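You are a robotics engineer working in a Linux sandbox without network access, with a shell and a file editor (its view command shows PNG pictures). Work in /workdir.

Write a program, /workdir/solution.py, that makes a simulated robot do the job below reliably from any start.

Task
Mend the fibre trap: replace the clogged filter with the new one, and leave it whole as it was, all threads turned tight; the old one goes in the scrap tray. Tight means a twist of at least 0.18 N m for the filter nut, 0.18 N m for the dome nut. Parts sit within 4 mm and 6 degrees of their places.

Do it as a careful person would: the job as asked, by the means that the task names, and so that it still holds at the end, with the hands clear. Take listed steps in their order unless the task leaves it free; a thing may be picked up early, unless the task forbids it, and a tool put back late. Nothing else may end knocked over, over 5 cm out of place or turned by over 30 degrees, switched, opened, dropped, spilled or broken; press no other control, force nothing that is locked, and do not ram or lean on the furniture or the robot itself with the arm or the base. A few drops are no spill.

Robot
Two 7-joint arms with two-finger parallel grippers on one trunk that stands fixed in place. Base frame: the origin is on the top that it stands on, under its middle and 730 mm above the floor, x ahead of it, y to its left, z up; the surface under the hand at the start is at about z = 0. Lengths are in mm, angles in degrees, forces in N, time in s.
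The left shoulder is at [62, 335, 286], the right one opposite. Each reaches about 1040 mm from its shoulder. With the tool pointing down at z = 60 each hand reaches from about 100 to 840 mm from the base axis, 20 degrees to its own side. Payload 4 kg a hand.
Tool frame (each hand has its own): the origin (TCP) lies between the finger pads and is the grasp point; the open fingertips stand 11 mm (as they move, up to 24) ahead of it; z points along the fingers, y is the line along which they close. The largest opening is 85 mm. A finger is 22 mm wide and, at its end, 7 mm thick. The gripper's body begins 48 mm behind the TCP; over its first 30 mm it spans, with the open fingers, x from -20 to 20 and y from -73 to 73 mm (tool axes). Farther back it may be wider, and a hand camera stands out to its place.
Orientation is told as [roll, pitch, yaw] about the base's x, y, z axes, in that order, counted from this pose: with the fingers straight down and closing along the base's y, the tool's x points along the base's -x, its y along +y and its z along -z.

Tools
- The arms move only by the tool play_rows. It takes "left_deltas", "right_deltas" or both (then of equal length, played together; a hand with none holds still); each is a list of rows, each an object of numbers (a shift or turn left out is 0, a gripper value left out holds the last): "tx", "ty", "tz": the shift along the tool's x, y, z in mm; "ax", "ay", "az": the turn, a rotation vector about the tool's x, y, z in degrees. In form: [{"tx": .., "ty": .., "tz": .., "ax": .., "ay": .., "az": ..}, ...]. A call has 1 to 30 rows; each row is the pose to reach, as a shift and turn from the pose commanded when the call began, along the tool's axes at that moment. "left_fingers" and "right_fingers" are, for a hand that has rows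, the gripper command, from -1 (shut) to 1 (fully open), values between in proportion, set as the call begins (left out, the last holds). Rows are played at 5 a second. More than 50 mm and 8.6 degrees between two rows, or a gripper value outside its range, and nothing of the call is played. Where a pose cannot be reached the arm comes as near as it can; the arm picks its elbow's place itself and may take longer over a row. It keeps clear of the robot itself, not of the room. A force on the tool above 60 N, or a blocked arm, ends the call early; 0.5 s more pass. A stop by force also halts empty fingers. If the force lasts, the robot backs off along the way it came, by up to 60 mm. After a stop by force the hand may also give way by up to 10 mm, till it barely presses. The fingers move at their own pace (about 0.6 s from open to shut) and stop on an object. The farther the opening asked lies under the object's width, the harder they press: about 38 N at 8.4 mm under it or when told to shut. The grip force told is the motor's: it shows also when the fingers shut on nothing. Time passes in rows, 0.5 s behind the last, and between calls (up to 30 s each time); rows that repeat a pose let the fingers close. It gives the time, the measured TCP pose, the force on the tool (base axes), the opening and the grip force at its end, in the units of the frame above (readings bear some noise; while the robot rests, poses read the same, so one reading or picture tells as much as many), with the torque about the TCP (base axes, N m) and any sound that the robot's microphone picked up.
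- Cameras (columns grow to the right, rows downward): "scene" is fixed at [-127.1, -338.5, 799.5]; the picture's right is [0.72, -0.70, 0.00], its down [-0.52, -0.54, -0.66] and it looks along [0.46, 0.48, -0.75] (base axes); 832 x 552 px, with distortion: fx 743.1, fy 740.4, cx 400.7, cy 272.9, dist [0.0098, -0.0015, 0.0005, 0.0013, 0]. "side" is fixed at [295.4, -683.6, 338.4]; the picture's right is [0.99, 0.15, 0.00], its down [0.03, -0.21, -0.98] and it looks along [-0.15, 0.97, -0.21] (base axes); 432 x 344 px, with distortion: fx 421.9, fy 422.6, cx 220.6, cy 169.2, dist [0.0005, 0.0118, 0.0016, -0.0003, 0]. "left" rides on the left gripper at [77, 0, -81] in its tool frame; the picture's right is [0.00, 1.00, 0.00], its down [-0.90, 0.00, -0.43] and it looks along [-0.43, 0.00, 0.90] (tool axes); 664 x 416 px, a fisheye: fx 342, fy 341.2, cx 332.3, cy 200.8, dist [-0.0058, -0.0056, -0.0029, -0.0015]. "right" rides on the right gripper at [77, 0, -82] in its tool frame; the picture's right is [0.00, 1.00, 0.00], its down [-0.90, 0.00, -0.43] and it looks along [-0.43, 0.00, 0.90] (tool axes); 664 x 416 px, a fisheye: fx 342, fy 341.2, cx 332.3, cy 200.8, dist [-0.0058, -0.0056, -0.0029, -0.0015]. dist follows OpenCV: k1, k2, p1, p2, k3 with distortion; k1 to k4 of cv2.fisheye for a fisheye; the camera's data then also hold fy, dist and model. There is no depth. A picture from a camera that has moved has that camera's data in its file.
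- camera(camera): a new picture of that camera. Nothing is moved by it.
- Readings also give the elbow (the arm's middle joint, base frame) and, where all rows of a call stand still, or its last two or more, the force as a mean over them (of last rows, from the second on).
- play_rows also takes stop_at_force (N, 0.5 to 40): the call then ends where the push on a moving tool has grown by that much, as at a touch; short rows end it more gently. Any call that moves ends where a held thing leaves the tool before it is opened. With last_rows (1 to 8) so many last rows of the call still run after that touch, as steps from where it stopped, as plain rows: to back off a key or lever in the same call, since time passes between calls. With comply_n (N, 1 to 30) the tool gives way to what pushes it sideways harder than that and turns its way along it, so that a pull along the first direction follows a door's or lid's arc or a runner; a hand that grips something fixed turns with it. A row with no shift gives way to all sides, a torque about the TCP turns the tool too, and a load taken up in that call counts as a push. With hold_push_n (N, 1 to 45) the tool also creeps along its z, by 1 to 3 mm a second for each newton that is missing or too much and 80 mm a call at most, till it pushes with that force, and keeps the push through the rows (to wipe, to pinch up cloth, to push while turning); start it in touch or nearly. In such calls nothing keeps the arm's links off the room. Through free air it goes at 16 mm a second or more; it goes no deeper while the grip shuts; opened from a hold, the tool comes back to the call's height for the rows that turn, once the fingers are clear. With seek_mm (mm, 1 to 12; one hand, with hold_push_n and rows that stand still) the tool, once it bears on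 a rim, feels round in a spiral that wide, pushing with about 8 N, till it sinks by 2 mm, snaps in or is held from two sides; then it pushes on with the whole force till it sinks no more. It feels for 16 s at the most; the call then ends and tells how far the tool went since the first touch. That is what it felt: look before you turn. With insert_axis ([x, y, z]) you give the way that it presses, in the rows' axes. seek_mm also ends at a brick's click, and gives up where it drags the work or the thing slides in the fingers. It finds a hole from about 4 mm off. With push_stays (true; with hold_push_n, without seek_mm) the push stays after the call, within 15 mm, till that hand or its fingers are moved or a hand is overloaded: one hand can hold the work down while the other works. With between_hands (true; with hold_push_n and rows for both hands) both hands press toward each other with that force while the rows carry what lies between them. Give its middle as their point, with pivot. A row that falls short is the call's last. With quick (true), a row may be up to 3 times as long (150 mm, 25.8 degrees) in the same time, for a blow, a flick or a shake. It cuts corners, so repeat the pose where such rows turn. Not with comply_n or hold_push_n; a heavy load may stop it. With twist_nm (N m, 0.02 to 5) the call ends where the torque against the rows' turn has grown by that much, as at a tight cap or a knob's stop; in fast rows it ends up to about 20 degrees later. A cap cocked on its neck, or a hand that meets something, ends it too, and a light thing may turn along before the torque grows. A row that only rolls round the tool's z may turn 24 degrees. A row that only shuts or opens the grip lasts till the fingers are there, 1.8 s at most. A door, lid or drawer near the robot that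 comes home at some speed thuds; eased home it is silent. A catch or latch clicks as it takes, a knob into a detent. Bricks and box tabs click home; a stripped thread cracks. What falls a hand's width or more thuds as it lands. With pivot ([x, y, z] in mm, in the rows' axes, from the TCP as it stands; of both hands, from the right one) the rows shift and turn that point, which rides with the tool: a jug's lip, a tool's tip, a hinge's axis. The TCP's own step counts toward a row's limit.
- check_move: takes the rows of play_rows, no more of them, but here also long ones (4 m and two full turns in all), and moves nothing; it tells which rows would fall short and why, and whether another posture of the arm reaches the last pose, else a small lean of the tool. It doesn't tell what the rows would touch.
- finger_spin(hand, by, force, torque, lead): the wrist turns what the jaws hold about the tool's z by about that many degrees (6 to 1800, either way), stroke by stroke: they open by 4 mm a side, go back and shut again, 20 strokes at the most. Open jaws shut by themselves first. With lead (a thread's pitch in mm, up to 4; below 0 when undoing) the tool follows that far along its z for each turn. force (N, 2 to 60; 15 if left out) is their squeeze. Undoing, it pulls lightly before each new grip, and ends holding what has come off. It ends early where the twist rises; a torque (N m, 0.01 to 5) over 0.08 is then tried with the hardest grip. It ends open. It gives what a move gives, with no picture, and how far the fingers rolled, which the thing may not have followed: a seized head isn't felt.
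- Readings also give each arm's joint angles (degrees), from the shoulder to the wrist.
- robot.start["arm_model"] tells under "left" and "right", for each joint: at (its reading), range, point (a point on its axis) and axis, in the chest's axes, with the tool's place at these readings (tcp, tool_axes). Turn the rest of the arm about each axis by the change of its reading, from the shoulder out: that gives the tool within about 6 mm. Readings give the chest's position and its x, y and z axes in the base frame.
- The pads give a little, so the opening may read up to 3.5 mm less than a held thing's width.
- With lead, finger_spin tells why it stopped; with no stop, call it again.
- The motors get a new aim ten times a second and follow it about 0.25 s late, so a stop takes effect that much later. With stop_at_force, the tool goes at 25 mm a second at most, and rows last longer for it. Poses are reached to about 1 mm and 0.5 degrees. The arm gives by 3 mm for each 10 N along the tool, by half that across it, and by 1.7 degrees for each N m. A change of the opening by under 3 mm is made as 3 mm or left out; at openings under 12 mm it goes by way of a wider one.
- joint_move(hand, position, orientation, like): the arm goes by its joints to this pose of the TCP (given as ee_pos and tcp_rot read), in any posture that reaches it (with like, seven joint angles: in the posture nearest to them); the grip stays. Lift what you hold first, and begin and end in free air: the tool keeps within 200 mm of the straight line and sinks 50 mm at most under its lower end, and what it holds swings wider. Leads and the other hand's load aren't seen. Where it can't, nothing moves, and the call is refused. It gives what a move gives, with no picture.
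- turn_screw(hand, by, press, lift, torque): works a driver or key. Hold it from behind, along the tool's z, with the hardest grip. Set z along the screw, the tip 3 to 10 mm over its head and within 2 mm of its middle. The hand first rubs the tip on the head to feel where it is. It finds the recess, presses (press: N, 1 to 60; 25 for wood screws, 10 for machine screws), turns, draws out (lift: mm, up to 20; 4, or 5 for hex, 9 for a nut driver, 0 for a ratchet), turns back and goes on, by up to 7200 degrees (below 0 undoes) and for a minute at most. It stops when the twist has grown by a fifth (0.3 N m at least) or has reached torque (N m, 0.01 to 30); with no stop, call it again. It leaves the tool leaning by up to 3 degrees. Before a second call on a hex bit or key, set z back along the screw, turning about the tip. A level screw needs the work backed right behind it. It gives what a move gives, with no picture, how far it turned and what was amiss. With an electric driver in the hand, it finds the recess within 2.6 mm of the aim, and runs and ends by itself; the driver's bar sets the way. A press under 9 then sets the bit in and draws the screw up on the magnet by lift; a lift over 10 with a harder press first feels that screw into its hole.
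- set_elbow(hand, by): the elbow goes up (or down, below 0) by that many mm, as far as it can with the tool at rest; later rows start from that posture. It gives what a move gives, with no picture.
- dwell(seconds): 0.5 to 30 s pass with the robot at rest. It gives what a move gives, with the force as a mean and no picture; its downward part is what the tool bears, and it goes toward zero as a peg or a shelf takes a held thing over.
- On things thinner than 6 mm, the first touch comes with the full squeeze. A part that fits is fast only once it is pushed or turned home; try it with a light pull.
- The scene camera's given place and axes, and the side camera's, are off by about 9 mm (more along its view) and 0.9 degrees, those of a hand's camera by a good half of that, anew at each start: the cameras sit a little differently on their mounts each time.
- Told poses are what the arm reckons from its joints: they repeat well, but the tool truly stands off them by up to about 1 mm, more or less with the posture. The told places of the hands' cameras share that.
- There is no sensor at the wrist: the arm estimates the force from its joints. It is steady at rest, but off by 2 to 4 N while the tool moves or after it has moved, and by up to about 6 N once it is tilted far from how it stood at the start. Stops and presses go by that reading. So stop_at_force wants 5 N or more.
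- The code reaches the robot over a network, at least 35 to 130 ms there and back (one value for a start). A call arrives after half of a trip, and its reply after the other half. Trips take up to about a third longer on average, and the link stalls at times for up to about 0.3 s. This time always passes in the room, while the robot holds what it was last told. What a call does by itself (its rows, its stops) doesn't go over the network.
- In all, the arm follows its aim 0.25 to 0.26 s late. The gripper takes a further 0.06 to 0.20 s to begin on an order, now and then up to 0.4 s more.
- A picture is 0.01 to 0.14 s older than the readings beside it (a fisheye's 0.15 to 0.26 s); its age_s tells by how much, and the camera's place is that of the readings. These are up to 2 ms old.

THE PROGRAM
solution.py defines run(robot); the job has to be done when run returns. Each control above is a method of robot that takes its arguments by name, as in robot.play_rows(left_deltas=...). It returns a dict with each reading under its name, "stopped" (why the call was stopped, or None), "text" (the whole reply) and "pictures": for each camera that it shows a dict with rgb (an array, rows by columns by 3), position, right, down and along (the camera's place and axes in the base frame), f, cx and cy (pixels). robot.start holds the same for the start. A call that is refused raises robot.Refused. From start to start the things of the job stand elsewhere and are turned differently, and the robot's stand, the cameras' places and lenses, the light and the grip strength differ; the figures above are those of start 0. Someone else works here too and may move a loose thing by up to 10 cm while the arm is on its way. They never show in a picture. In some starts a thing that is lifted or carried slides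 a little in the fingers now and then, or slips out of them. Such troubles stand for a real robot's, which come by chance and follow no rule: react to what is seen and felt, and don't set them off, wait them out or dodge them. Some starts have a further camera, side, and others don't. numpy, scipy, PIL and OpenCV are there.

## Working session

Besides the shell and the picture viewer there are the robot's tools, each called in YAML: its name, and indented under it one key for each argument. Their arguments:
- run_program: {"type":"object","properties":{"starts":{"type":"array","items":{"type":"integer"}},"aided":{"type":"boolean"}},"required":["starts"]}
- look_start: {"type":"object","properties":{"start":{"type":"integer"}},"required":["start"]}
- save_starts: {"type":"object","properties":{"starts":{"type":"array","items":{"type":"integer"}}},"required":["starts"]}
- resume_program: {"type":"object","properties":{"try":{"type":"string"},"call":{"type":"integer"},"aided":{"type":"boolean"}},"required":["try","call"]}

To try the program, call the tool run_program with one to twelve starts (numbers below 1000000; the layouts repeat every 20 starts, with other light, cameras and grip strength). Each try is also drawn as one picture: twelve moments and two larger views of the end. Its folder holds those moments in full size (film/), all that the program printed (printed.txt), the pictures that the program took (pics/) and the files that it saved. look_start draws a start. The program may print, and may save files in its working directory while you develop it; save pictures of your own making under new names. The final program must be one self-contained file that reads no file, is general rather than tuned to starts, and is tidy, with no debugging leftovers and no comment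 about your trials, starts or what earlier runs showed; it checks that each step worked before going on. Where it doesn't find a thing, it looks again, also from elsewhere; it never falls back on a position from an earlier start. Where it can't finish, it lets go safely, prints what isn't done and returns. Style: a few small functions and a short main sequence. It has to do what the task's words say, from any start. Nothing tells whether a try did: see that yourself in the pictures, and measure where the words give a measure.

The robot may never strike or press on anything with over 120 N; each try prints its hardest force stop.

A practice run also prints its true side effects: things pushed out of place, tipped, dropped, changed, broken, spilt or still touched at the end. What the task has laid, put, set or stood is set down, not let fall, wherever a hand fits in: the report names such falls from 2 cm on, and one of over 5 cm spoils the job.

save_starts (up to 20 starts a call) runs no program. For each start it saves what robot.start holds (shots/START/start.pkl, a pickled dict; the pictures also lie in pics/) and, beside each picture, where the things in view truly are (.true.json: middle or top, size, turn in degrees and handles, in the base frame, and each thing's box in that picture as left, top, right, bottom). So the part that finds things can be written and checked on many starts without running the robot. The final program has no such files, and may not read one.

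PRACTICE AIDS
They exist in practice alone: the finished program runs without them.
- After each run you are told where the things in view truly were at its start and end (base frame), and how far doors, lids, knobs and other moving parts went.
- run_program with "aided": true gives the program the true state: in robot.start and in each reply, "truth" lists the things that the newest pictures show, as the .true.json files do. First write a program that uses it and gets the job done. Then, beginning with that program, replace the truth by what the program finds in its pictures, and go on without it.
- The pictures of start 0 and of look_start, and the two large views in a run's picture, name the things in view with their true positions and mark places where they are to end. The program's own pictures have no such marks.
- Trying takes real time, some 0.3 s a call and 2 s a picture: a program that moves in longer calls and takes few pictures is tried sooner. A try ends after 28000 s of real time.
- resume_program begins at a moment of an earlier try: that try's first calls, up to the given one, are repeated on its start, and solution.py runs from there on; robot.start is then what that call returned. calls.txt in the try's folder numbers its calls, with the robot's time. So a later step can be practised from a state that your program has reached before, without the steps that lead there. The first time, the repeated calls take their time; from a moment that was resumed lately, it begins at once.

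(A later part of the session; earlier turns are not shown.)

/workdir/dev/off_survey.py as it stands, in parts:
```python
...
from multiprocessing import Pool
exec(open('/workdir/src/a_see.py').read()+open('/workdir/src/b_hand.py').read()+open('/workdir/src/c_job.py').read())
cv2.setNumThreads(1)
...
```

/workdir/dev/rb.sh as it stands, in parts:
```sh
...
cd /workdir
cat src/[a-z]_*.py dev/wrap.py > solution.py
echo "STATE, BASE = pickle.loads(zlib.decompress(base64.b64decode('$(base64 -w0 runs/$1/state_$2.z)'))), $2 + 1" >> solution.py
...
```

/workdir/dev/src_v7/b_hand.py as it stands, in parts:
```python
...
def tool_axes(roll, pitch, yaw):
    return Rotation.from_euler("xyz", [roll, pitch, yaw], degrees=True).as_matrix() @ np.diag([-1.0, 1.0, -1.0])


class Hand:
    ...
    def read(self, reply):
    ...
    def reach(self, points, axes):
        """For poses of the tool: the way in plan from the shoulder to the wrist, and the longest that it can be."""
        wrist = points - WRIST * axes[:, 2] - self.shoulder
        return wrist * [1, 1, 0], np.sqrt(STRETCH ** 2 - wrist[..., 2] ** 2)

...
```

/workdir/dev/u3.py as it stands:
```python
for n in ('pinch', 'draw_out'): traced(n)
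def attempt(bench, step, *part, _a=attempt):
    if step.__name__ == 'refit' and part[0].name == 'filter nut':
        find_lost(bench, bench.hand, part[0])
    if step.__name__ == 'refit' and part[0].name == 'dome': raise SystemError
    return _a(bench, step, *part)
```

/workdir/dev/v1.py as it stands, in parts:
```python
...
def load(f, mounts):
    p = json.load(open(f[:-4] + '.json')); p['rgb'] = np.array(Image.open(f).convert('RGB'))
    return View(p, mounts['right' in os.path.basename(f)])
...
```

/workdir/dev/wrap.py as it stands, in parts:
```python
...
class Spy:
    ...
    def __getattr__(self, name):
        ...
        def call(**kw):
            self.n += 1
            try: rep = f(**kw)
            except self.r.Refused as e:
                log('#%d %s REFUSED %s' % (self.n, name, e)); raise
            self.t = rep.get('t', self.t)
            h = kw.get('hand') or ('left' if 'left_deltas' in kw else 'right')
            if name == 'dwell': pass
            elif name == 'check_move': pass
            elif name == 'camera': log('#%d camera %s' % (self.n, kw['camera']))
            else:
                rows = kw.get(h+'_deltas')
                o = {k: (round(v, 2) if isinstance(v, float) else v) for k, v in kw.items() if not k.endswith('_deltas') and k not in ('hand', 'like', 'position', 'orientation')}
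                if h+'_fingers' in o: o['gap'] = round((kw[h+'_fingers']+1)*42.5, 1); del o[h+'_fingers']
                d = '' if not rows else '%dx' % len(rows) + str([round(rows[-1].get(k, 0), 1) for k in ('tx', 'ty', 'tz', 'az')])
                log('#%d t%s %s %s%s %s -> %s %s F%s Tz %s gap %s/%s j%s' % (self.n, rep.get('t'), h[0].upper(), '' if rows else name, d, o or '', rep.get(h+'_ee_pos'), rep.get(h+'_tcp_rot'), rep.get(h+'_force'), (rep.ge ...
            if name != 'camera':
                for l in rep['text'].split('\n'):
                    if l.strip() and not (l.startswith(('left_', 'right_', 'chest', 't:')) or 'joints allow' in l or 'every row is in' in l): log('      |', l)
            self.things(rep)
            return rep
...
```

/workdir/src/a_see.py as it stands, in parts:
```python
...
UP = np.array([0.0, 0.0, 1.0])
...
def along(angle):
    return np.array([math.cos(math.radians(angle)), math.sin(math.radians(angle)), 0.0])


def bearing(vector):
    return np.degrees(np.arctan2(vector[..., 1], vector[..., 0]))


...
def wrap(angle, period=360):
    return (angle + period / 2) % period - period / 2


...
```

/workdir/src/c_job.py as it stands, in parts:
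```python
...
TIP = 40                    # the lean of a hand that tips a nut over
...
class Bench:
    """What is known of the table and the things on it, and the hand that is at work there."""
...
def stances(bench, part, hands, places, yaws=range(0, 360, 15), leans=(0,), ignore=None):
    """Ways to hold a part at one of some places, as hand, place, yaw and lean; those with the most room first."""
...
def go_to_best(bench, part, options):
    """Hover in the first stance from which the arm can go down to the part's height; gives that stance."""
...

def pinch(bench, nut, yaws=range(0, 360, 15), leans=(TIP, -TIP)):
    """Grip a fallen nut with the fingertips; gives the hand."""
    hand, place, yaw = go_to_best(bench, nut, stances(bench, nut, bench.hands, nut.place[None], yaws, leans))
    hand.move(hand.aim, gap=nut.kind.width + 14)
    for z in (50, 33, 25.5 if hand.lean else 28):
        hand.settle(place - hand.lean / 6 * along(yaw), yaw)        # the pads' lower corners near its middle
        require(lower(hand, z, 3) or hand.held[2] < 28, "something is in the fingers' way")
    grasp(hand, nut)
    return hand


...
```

```bash
cd /workdir && grep -n -E "posture|truth filter nut|>>|<<|!!|==|\|" runs/063_start231/log.txt | cut -c1-190 | head -100
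```

```text
5:      truth filter nut [108.0, -283.0, 13.0] yaw 0.0 tilt 90 [-5.0, 31.0]
12:      | head pan, tilt: [4.5, 58.3]
16:<< locate . filter nut [.] 115 0.55 = False cpu 0.1
17:>> search . filter nut @2
19:      | head pan, tilt: [4.5, 58.3]
21:      | head pan, tilt: [4.5, 58.3]
23:      | head pan, tilt: [4.5, 58.3]
25:      | head pan, tilt: [4.5, 58.3]
26:      | head pan, tilt: [4.5, 58.3]
28:   posture r 480 [653.43 194.88  -0.  ] q 0.64 top [ 0.94 -0.34  0.  ] err [545.43 477.88   5.  ] tyaw 0.0 tilt 90
29:<< locate . filter nut [.] 480 0.60 = False cpu 1.1
31:      | head pan, tilt: [4.5, 58.3]
33:      | head pan, tilt: [4.5, 58.3]
35:      | head pan, tilt: [4.5, 58.3]
36:      | head pan, tilt: [4.5, 58.3]
38:<< locate . filter nut [.] 480 0.60 = False cpu 0.7
40:      | head pan, tilt: [4.5, 58.3]
42:      | head pan, tilt: [4.5, 58.3]
44:      | head pan, tilt: [4.5, 58.3]
45:      | head pan, tilt: [4.5, 58.3]
47:<< locate . filter nut [.] 480 0.60 = False cpu 0.7
49:      | head pan, tilt: [4.5, 58.3]
51:      | head pan, tilt: [4.5, 58.3]
53:      | head pan, tilt: [4.5, 58.3]
54:      | head pan, tilt: [4.5, 58.3]
56:   posture r 480 [ 108.51 -282.93   -0.  ] q 0.72 top [-0. -1.  0.] err [0.51 0.07 5.  ] tyaw 0.0 tilt 90
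57:<< locate . filter nut [.] 480 0.60 = True cpu 1.2
58:== STEP refit filter nut @852
59:>> refit . filter nut @23
60:>> set_upright . filter nut @23
61:>> draw_out . filter nut @23
62:>> search . filter nut @23
64:      | head pan, tilt: [4.5, 58.3]
69:      | head pan, tilt: [4.5, 58.3]
71:      | head pan, tilt: [4.5, 58.3]
73:      | head pan, tilt: [4.5, 58.3]
75:      | head pan, tilt: [4.5, 58.3]
77:      | head pan, tilt: [4.5, 58.3]
78:      | head pan, tilt: [4.5, 58.3]
80:   posture r 480 [652.9 194.   -0. ] q 0.65 top [ 0.94 -0.34  0.  ] err [544.9 477.    5. ] tyaw 0.0 tilt 90
81:<< locate . filter nut [.] 480 0.60 = False cpu 1.3
83:      | head pan, tilt: [4.5, 58.3]
85:      | head pan, tilt: [4.5, 58.3]
87:      | head pan, tilt: [4.5, 58.3]
88:      | head pan, tilt: [4.5, 58.3]
90:<< locate . filter nut [.] 480 0.60 = False cpu 0.9
92:      | head pan, tilt: [4.5, 58.3]
94:      | head pan, tilt: [4.5, 58.3]
96:      | head pan, tilt: [4.5, 58.3]
97:      | head pan, tilt: [4.5, 58.3]
99:<< locate . filter nut [.] 480 0.60 = False cpu 0.8
101:      | head pan, tilt: [4.5, 58.3]
103:      | head pan, tilt: [4.5, 58.3]
105:      | head pan, tilt: [4.5, 58.3]
106:      | head pan, tilt: [4.5, 58.3]
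108:   posture r 480 [ 107.96 -282.57   -0.  ] q 0.74 top [-0. -1.  0.] err [-0.04  0.43  5.  ] tyaw 0.0 tilt 90
109:<< locate . filter nut [.] 480 0.60 = True cpu 1.3
110:>> pinch . filter nut @46
112:      | head pan, tilt: [4.5, 58.3]
114:      | head pan, tilt: [4.5, 58.3]
116:      | head pan, tilt: [4.5, 58.3]
118:      | head pan, tilt: [4.5, 58.3]
120:      | head pan, tilt: [4.5, 58.3]
121:      | right hand would fall short: row 7, 8 (row 7: the arm would meet the robot's body; short by 6.0 mm and 0.0 degrees; another posture of the arm reaches the last pose)
122:      | right hand would fall short: row 7, 8 (row 7: the arm would meet the robot's body; short by 11.0 mm and 0.0 degrees; another posture of the arm reaches the last pose)
123:      | right hand would fall short: row 7, 8 (row 7: the arm would meet the robot's body; short by 14.0 mm and 0.0 degrees; no clear posture reaches the last pose from here)
125:      | head pan, tilt: [4.5, 58.3]
127:      | head pan, tilt: [4.5, 58.3]
129:      | head pan, tilt: [4.5, 58.3]
131:      | head pan, tilt: [4.5, 58.3]
132:      | left hand would fall short: row 7, 8 (row 7: the arm would meet the other arm; short by 20.0 mm and 0.0 degrees; no clear posture reaches the last pose from here)
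133:      | left hand would fall short: row 7, 8 (row 7: the arm would meet the robot's body; short by 24.0 mm and 0.0 degrees; no clear posture reaches the last pose from here)
134:!! go_to_best the filter nut is out of reach @60
135:!! pinch the filter nut is out of reach @60
136:!! draw_out the filter nut is out of reach @60
137:!! set_upright the filter nut is out of reach @60
138:!! refit the filter nut is out of reach @60
139:>> recover . @60
141:      | head pan, tilt: [4.5, 58.3]
143:      | head pan, tilt: [4.5, 58.3]
144:>> refit . filter nut @62
145:>> set_upright . filter nut @62
146:>> draw_out . filter nut @62
147:>> search . filter nut @62
149:      | head pan, tilt: [4.5, 58.3]
151:      | head pan, tilt: [4.5, 58.3]
153:      | head pan, tilt: [4.5, 58.3]
155:      | head pan, tilt: [4.5, 58.3]
156:      | head pan, tilt: [4.5, 58.3]
158:   posture r 480 [656.23 192.12  -0.  ] q 0.67 top [-0.87  0.5   0.  ] err [548.23 475.12   5.  ] tyaw 0.0 tilt 90
159:<< locate . filter nut [.] 480 0.60 = False cpu 1.3
161:      | head pan, tilt: [4.5, 58.3]
163:      | head pan, tilt: [4.5, 58.3]
165:      | head pan, tilt: [4.5, 58.3]
166:      | head pan, tilt: [4.5, 58.3]
168:   posture r 480 [ 106.1 -284.9   -0. ] q 0.68 top [ 0.94 -0.34  0.  ] err [-1.9 -1.9  5. ] tyaw 0.0 tilt 90
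169:<< locate . filter nut [.] 480 0.60 = True cpu 1.4
170:>> pinch . filter nut @73
171:      | left hand would fall short: row 7, 8 (row 7: the arm would meet the other arm; short by 23.0 mm and 0.0 degrees; no clear posture reaches the last pose from here)
172:      | left hand would fall short: row 7, 8 (row 7: the arm would meet the other arm; short by 29.0 mm and 0.0 degrees; no clear posture reaches the last pose from here)
```

```bash
cd /workdir && cat > dev/t231b.py <<'E'
exec(open('dev/off_survey.py').read().split("if __name__")[0])
st=pickle.load(open('dev/st231.pkl','rb')); b=Bench(R); b.centre=st['centre']; b.open_table=st['open']; b.ears=st['ears']
nut=b.covers[3]; nut.loose=True
for p in ([108,-282.6,0],[106,-285,0],[112,-278,0]):
    nut.place=np.array(p,float)
    try: print(p,[(h.side,y,l) for h,_,y,l in stances(b,nut,b.hands,nut.place[None],leans=(TIP,-TIP))])
    except Trouble as e: print(e)
    print([round(float(norm(b.hands[1].reach(nut.place+215*UP,tool_axes(0,-40,y))[0])),1) for y in (195,210,225,240,255)])
E
python3 dev/t231b.py; grep -E "^#[0-9]+ t" runs/063_start231/log.txt | sed -n 36,48p | cut -c1-220; sed -n 120,124p runs/063_start231/log.txt
```

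```text
[108, -282.6, 0] [('right', 225, -40), ('right', 240, -40), ('right', 210, -40), ('left', 75, 40), ('left', 90, 40)]
[260.2, 266.2, 268.9, 268.0, 263.6]
[106, -285, 0] [('left', 75, 40), ('left', 90, 40)]
[257.4, 263.2, 265.8, 264.9, 260.6]
[112, -278, 0] [('right', 225, -40), ('right', 240, -40), ('right', 210, -40), ('right', 255, -40), ('left', 75, 40), ('left', 90, 40)]
[265.7, 272.2, 275.0, 274.0, 269.4]
#57 t1692.9 R joint_move  -> [482.0, -335.9, 800.4] [0.4, 65.0, -179.6] F[1.6, 4.0, -0.9] Tz -1.17 gap 37.6/0.0 j[1, 52, 1]
#58 t1695.7 L joint_move  -> [337.3, 30.7, 339.5] [-0.1, -0.2, 132.1] F[1.6, 1.2, -0.2] Tz 0.1 gap 41.6/0.1 j[-1, 84, 0]
#61 t1697.0 L 2x[0.0, 0.0, 0.0, 0.0] {'gap': 55.6} -> [337.6, 30.6, 339.7] [-0.1, -0.1, 132.2] F[1.9, 0.9, -0.1] Tz 0.1 gap 55.6/0.1 j[-1, 84, 0]
#62 t1697.8 L 1x[0.0, 0.0, 0.0, 0.0]  -> [337.6, 30.6, 339.7] [-0.1, -0.1, 132.2] F[1.9, 1.0, 0.1] Tz 0.09 gap 55.6/0.0 j[-1, 84, 0]
#63 t1699.1 L 4x[0.0, 0.0, 125.0, 0.0]  -> [337.2, 30.3, 215.2] [-0.1, -0.2, 132.2] F[1.1, -0.1, 0.1] Tz 0.15 gap 55.6/0.1 j[-2, 101, 0]
#64 t1700.7 L 4x[0.2, -0.1, -124.8, 0.0]  -> [337.0, 30.2, 340.1] [-0.1, -0.1, 132.2] F[0.9, 0.8, -2.0] Tz 0.01 gap 55.6/0.0 j[-2, 84, 0]
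#65 t1701.6 L 2x[0.0, 0.0, -39.9, 0.0]  -> [337.1, 30.4, 380.3] [-0.1, -0.1, 132.2] F[0.8, 1.1, -0.3] Tz 0.06 gap 55.6/0.2 j[-2, 78, 0]
#66 t1704.6 L 12x[-19.8, 22.1, 0.3, 93.3]  -> [307.9, 29.7, 380.0] [-0.1, 0.1, 38.7] F[2.9, 1.1, -0.1] Tz -0.1 gap 55.6/0.1 j[-14, 81, 88]
#69 t1707.8 L 1x[0.0, 0.0, 0.0, 0.0]  -> [308.3, 29.8, 379.2] [0.0, 0.2, 38.9] F[2.5, 1.7, -0.5] Tz -0.06 gap 55.6/0.1 j[-14, 81, 88]
#70 t1712.4 L 20x[0.0, 0.6, 0.0, -156.5]  -> [307.5, 30.6, 379.6] [0.2, 0.0, -164.7] F[1.6, -0.2, 0.1] Tz 0.05 gap 55.6/0.1 j[1, 82, -65]
#71 t1713.5 L 3x[-0.0, -0.1, 0.0, -23.5]  -> [307.6, 30.6, 379.5] [0.2, 0.1, -141.2] F[1.4, -0.1, 0.0] Tz 0.21 gap 55.6/0.0 j[3, 82, -88]
#76 t1717.6 L 2x[0.0, 0.0, 0.0, 0.0] {'gap': 69.6} -> [307.7, 30.6, 379.5] [0.2, 0.1, -141.4] F[1.4, -0.1, 0.0] Tz 0.21 gap 69.6/0.1 j[3, 82, -88]
#77 t1718.4 L 1x[0.0, 0.0, 0.0, 0.0]  -> [307.7, 30.6, 379.5] [0.2, 0.1, -141.4] F[1.2, -0.1, 0.0] Tz 0.2 gap 69.6/0.1 j[3, 82, -88]
      | head pan, tilt: [4.5, 58.3]
      | right hand would fall short: row 7, 8 (row 7: the arm would meet the robot's body; short by 6.0 mm and 0.0 degrees; another posture of the arm reaches the last pose)
      | right hand would fall short: row 7, 8 (row 7: the arm would meet the robot's body; short by 11.0 mm and 0.0 degrees; another posture of the arm reaches the last pose)
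      | right hand would fall short: row 7, 8 (row 7: the arm would meet the robot's body; short by 14.0 mm and 0.0 degrees; no clear posture reaches the last pose from here)
#55 t1687.8 R 4x[0.0, 0.0, 125.0, 0.0]  -> [337.4, 29.7, 215.0] [0.1, 0.0, -127.2] F[-0.6, -1.5, -0.4] Tz -0.07 gap 37.6/0.1 j[18, 93, 8]
```

```bash
cd /workdir && python3 - <<'E'
def edit(path, pairs):
    s=open(path).read()
    for a,b in pairs:
        assert s.count(a)==1,(a,s.count(a))
        s=s.replace(a,b)
    open(path,'w').write(s)
edit('src/c_job.py',[
('''def pinch(bench, nut, yaws=range(0, 360, 15), leans=(TIP, -TIP)):
    """Grip a fallen nut with the fingertips; gives the hand."""
    hand, place, yaw = go_to_best(bench, nut, stances(bench, nut, bench.hands, nut.place[None], yaws, leans))
''','''def pinch(bench, nut, yaws=range(0, 360, 15), leans=(TIP, -TIP)):
    """Come at a fallen nut from the trap's side, and grip it with the fingertips; gives the hand."""
    place = nut.place
    near = place + 10 * along(bearing(bench.centre - place))
    hand, _, yaw = go_to_best(bench, nut, stances(bench, nut, bench.hands, near[None], yaws, leans))
'''),
])
s=open('dev/wrap.py').read().replace("'chest', 't:')","'chest', 't:', 'head pan')"); open('dev/wrap.py','w').write(s)
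E
awk 'length>120' src/*.py; dev/rb.sh 061_start231 828 dev/u3.py
```

```text
(no output)
```

resume_program:
  try: "061_start231"
  call: 828
  aided: true

```text
start 231: the program ran to its end; ended at 1743 s after 93 calls; force stops 0; side effects: none; picture: runs/064_start231/film.png
truly, at the start (base frame, mm): new filter middle [354.0, -201.0, 34.0], turned -41.0 degrees; foam sleeve middle [337.0, 30.0, 51.0], turned -90.0 degrees; filter lid middle [337.0, 30.0, 92.0], turned -90.0 degrees; trap dome middle [337.0, 30.0, 106.0], turned -90.0 degrees; filter nut middle [337.0, 30.0, 105.0], turned -90.0 degrees; dome nut middle [337.0, 118.0, 63.0], turned -90.0 degrees; dome nut middle [337.0, -58.0, 63.0], turned -90.0 degrees; scrap tray top [375.0, 255.0, 4.0], turned 92.0 degrees; fibre trap leaflet middle [576.0, -13.0, 133.0], turned -91.0 degrees; scrap tray middle [375.0, 255.0, 15.0], turned 92.0 degrees; clamp bar middle [347.0, -327.0, 21.0], turned 0.0 degrees; clamp bar middle [347.0, -375.0, 21.0], turned 0.0 degrees
truly, at the end (base frame, mm): foam sleeve middle [338.0, 30.0, 51.0], turned -90.0 degrees; filter lid middle [338.0, 30.0, 92.0], turned -90.0 degrees; trap dome middle [148.0, 121.0, 56.0], turned -60.0 degrees; filter nut middle [107.0, -284.0, 13.0], turned 46.0 degrees; dome nut middle [179.0, -42.0, 7.0], turned -7.0 degrees; dome nut middle [250.0, -181.0, 7.0], turned 66.0 degrees; clogged filter middle [379.0, 258.0, 38.0], turned 28.0 degrees; scrap tray top [375.0, 255.0, 4.0], turned 92.0 degrees
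refit: the arm does not reach
refit: the arm does not reach
refit: the arm does not reach
refit: the arm does not reach
refit: the arm does not reach
refit: the arm does not reach
refit: the arm does not reach
refit: the arm does not reach
recover: the arm does not reach
recover: the arm does not reach
recover: the arm does not reach
recover: the arm does not reach
recover: the arm does not reach
recover: the arm does not reach
recover: the arm does not reach
recover: the arm does not reach
Not done: refit the filter nut, refit the dome, refit the right dome nut, refit the left dome nut
calls 92 t 1742.7 cpu 9
```

```bash
cd /workdir && awk '/>> pinch/{f=1} f' runs/064_start231/log.txt | cut -c1-200 | head -90
```

```text
>> pinch . filter nut @46
#47 t1674.8 L 5x[0.0, 0.0, 165.0, 0.0]  -> [307.6, -139.3, 214.3] [0.0, -0.1, -152.9] F[1.0, 2.0, 0.5] Tz 0.04 gap 41.6/0.1 j[9, 76, -84]
#48 t1676.5 L 5x[104.3, -136.9, -0.7, 0.0]  -> [337.8, 30.8, 215.7] [0.1, -0.1, -152.9] F[0.7, 0.8, -0.8] Tz 0.03 gap 41.6/0.1 j[10, 101, -69]
#49 t1678.0 L 4x[-0.6, 0.3, -124.3, -0.0]  -> [337.0, 29.6, 340.3] [-0.1, 0.2, -152.8] F[1.3, 0.9, -1.3] Tz -0.07 gap 41.6/0.1 j[10, 85, -72]
#50 t1682.4 L joint_move  -> [482.5, 335.1, 800.6] [0.4, 64.9, -179.6] F[0.8, 1.5, -0.8] Tz -0.13 gap 41.6/0.0 j[2, 52, 1]
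#51 t1686.1 R joint_move  -> [337.2, 30.2, 339.9] [-0.2, 0.1, -126.9] F[0.1, 1.2, 0.3] Tz -0.16 gap 37.6/0.0 j[20, 76, 7]
#53 t1687.5 R 4x[0.0, 0.0, 125.0, 0.0]  -> [337.4, 29.8, 215.3] [0.1, -0.2, -126.9] F[-2.0, -0.5, 1.3] Tz -0.06 gap 38.0/0.1 j[19, 93, 9]
#54 t1689.4 R 6x[0.0, 0.0, 0.0, 7.7]  -> [337.0, 30.2, 215.0] [0.0, -40.1, -134.7] F[-3.5, 1.1, 1.8] Tz 0.41 gap 37.6/0.1 j[16, 48, 1]
#55 t1692.3 R 11x[-285.8, 57.5, 240.2, 0.0]  -> [113.6, -274.8, 214.8] [-0.1, -40.0, -134.7] F[-2.5, 1.1, 0.8] Tz 0.34 gap 37.6/0.1 j[17, 131, 4]
#56 t1693.1 R 1x[0.1, 0.4, -0.4, -0.0]  -> [114.0, -274.3, 214.8] [-0.1, -40.1, -134.7] F[-2.5, 1.1, 0.8] Tz 0.35 gap 37.6/0.0 j[17, 131, 4]
<< go_to_best . filter nut [[right [ 114.11 -274.82   -0.  ] 225 -40]] = [right [ 114.11 -274.82   -0.  ] 225] cpu 0.0
#57 t1694.5 R 4x[0.0, 0.0, 0.0, 0.0] {'gap': 41.0} -> [114.5, -274.3, 214.7] [-0.1, -40.1, -134.7] F[-0.9, -0.1, 1.3] Tz 0.15 gap 40.8/0.1 j[17, 130, 4]
#58 t1695.2 R 1x[-0.8, 0.9, 0.7, 0.1]  -> [114.6, -275.9, 214.7] [-0.1, -40.1, -135.3] F[-2.7, 0.1, 0.7] Tz 0.27 gap 40.8/0.0 j[17, 131, 4]
#59 t1696.0 R 1x[-0.3, 0.3, 0.3, -0.1]  -> [114.6, -275.8, 214.7] [-0.1, -40.1, -135.2] F[-2.8, 0.1, 0.8] Tz 0.27 gap 40.8/0.1 j[17, 131, 4]
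#60 t1696.8 R 1x[-0.3, 0.4, 0.3, -0.1]  -> [114.6, -276.8, 214.6] [-0.1, -40.1, -134.7] F[-3.9, 0.7, 1.3] Tz 0.4 gap 40.8/0.0 j[17, 131, 4]
#61 t1701.3 R 20x[38.1, -0.0, 45.4, 0.0] {'stop_at_force': 10.0} -> [114.2, -276.7, 155.5] [-0.1, -40.1, -134.7] F[-4.0, 0.7, 1.6] Tz 0.55 gap 40.8/0.0 j[18, 136, 7]
#62 t1705.9 R 20x[37.6, 0.2, 45.7, 0.0] {'stop_at_force': 10.0} -> [114.3, -278.0, 96.3] [-0.1, -40.1, -134.7] F[-2.9, -1.7, 1.6] Tz 0.22 gap 40.8/0.0 j[15, 139, 11]
#63 t1709.5 R 15x[28.8, -0.8, 33.9, 0.0] {'stop_at_force': 10.0} -> [113.6, -276.6, 51.8] [-0.1, -40.1, -134.7] F[-1.9, -2.0, 1.1] Tz 0.16 gap 40.8/0.0 j[12, 139, 13]
#64 t1710.2 R 1x[0.2, 0.4, -0.2, 0.1]  -> [114.4, -276.6, 51.7] [-0.1, -40.0, -135.1] F[-2.0, -2.2, 2.0] Tz 0.11 gap 40.8/0.0 j[13, 139, 13]
#65 t1712.0 R 6x[11.1, 0.0, 13.2, 0.0] {'stop_at_force': 10.0} -> [114.0, -276.8, 34.8] [-0.1, -40.1, -135.1] F[-2.9, -2.9, 1.2] Tz 0.02 gap 40.8/0.2 j[13, 139, 15]
#66 t1712.8 R 1x[0.2, 0.2, -0.2, -0.0]  -> [114.1, -276.7, 34.9] [-0.1, -40.0, -135.2] F[-2.8, -2.8, 1.2] Tz 0.01 gap 40.8/0.1 j[13, 139, 15]
#67 t1713.9 R 3x[5.1, 0.0, 6.1, 0.0] {'stop_at_force': 10.0} -> [114.5, -276.7, 26.3] [-0.1, -40.1, -135.2] F[-2.4, -1.9, 1.6] Tz 0.1 gap 40.8/0.1 j[12, 139, 15]
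#68 t1715.3 R 2x[0.0, 0.0, 0.0, 0.0] {'gap': 0.0} -> [114.5, -276.7, 26.4] [-0.1, -40.1, -135.2] F[-2.5, -1.5, 2.5] Tz 0.15 gap 14.0/38.7 j[12, 139, 15]
      truth filter nut [107.0, -284.0, 13.0] yaw 46.0 tilt 90 [-5.0, 31.0]
<< pinch = right cpu 0.2
>> lay_down . right -40 @68
#70 t1716.4 R 6x[-121.1, -0.0, -144.3, 0.0]  -> [114.5, -276.5, 39.9] [-0.1, -40.1, -135.1] F[-2.7, -0.8, 0.5] Tz 0.14 gap 14.0/39.1 j[13, 139, 15]
      | right hand out of reach, approached as far as the arm can: row 1 (row 1: the arm would meet the robot's body; short by 18.0 mm and 0.0 degrees)
      truth filter nut [107.0, -284.0, 26.0] yaw 46.0 tilt 90 [8.0, 45.0]
!! go_to_best the arm does not reach @70
!! lay_down the arm does not reach @70
!! draw_out the arm does not reach @70
!! set_upright the arm does not reach @70
!! refit the arm does not reach @70
>> recover . @70
#71 t1717.3 R 20x[-51.3, -0.1, -60.9, -0.0] {'stop_at_force': 15} -> [114.4, -276.8, 40.8] [-0.1, -40.1, -135.2] F[-3.0, -1.3, -0.1] Tz 0.11 gap 14.0/39.2 j[13, 139, 15]
      | right hand out of reach, approached as far as the arm can: row 2 (row 2: the arm would meet the robot's body; short by 7.0 mm and 0.0 degrees)
      truth filter nut [107.0, -284.0, 27.0] yaw 46.0 tilt 90 [9.0, 46.0]
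!! recover the arm does not reach @71
>> recover . @71
#72 t1718.1 R 20x[-50.9, -0.1, -60.4, -0.0] {'stop_at_force': 15} -> [114.4, -276.8, 40.8] [-0.1, -40.1, -135.2] F[-3.1, -1.2, 0.0] Tz 0.11 gap 14.0/38.5 j[13, 139, 15]
      | right hand out of reach, approached as far as the arm can: row 1 (row 1: the arm would meet the robot's body; short by 4.0 mm and 0.0 degrees)
!! recover the arm does not reach @72
>> recover . @72
#73 t1718.9 R 20x[-50.9, -0.1, -60.4, -0.0] {'stop_at_force': 15} -> [114.4, -276.8, 40.8] [-0.1, -40.1, -135.2] F[-3.1, -1.2, 0.0] Tz 0.11 gap 14.0/38.6 j[13, 139, 15]
      | right hand out of reach, approached as far as the arm can: row 1 (row 1: the arm would meet the robot's body; short by 4.0 mm and 0.0 degrees)
!! recover the arm does not reach @73
>> recover . @73
#74 t1719.6 R 20x[-50.9, -0.1, -60.4, -0.0] {'stop_at_force': 15} -> [114.4, -276.8, 40.8] [-0.1, -40.1, -135.2] F[-3.1, -1.2, 0.0] Tz 0.11 gap 14.0/38.6 j[13, 139, 15]
      | right hand out of reach, approached as far as the arm can: row 1 (row 1: the arm would meet the robot's body; short by 4.0 mm and 0.0 degrees)
!! recover the arm does not reach @74
>> recover . @74
#75 t1720.4 R 20x[-50.9, -0.1, -60.4, -0.0] {'stop_at_force': 15} -> [114.4, -276.8, 40.8] [-0.1, -40.1, -135.2] F[-3.1, -1.2, 0.0] Tz 0.11 gap 14.0/39.0 j[13, 139, 15]
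      | right hand out of reach, approached as far as the arm can: row 1 (row 1: the arm would meet the robot's body; short by 4.0 mm and 0.0 degrees)
!! recover the arm does not reach @75
>> recover . @75
#76 t1721.2 R 20x[-50.9, -0.1, -60.4, -0.0] {'stop_at_force': 15} -> [114.4, -276.8, 40.8] [-0.1, -40.1, -135.2] F[-3.1, -1.2, 0.0] Tz 0.11 gap 14.0/38.4 j[13, 139, 15]
      | right hand out of reach, approached as far as the arm can: row 1 (row 1: the arm would meet the robot's body; short by 4.0 mm and 0.0 degrees)
!! recover the arm does not reach @76
>> recover . @76
#77 t1721.9 R 20x[-50.9, -0.1, -60.4, -0.0] {'stop_at_force': 15} -> [114.4, -276.8, 40.8] [-0.1, -40.1, -135.2] F[-3.1, -1.2, -0.1] Tz 0.1 gap 14.0/38.4 j[13, 139, 15]
      | right hand out of reach, approached as far as the arm can: row 1 (row 1: the arm would meet the robot's body; short by 4.0 mm and 0.0 degrees)
!! recover the arm does not reach @77
== STEP recover @906
>> recover . @77
#78 t1722.7 R 20x[-50.9, -0.1, -60.4, -0.0] {'stop_at_force': 15} -> [114.4, -276.8, 40.8] [-0.1, -40.1, -135.2] F[-3.1, -1.3, 0.0] Tz 0.1 gap 14.0/39.1 j[13, 139, 15]
      | right hand out of reach, approached as far as the arm can: row 1 (row 1: the arm would meet the robot's body; short by 4.0 mm and 0.0 degrees)
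!! recover the arm does not reach @78
>> recover . @78
#79 t1723.5 R 20x[-50.9, -0.1, -60.4, -0.0] {'stop_at_force': 15} -> [114.4, -276.8, 40.8] [-0.1, -40.1, -135.2] F[-3.1, -1.2, 0.0] Tz 0.11 gap 14.0/39.0 j[13, 139, 15]
      | right hand out of reach, approached as far as the arm can: row 1 (row 1: the arm would meet the robot's body; short by 4.0 mm and 0.0 degrees)
!! recover the arm does not reach @79
>> recover . @79
#80 t1724.3 R 20x[-50.9, -0.1, -60.4, -0.0] {'stop_at_force': 15} -> [114.4, -276.8, 40.8] [-0.1, -40.1, -135.2] F[-3.1, -1.2, 0.0] Tz 0.11 gap 14.0/38.6 j[13, 139, 15]
      | right hand out of reach, approached as far as the arm can: row 1 (row 1: the arm would meet the robot's body; short by 4.0 mm and 0.0 degrees)
!! recover the arm does not reach @80
>> recover . @80
#81 t1725.0 R 20x[-50.9, -0.1, -60.4, -0.0] {'stop_at_force': 15} -> [114.4, -276.8, 40.8] [-0.1, -40.1, -135.2] F[-3.1, -1.2, 0.0] Tz 0.12 gap 14.0/38.7 j[13, 139, 15]
      | right hand out of reach, approached as far as the arm can: row 1 (row 1: the arm would meet the robot's body; short by 4.0 mm and 0.0 degrees)
!! recover the arm does not reach @81
>> recover . @81
#82 t1725.8 R 20x[-50.9, -0.1, -60.4, -0.0] {'stop_at_force': 15} -> [114.4, -276.8, 40.8] [-0.1, -40.1, -135.2] F[-3.1, -1.2, 0.0] Tz 0.12 gap 14.0/38.9 j[13, 139, 15]
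      | right hand out of reach, approached as far as the arm can: row 1 (row 1: the arm would meet the robot's body; short by 4.0 mm and 0.0 degrees)
!! recover the arm does not reach @82
>> recover . @82
#83 t1726.6 R 20x[-50.9, -0.1, -60.4, -0.0] {'stop_at_force': 15} -> [114.4, -276.8, 40.8] [-0.1, -40.1, -135.2] F[-3.1, -1.2, 0.0] Tz 0.12 gap 14.0/38.7 j[13, 139, 15]
      | right hand out of reach, approached as far as the arm can: row 1 (row 1: the arm would meet the robot's body; short by 4.0 mm and 0.0 degrees)
!! recover the arm does not reach @83
>> recover . @83
#84 t1727.3 R 20x[-50.9, -0.1, -60.4, -0.0] {'stop_at_force': 15} -> [114.4, -276.8, 40.8] [-0.1, -40.1, -135.2] F[-3.1, -1.2, 0.0] Tz 0.13 gap 14.0/38.7 j[13, 139, 15]
```

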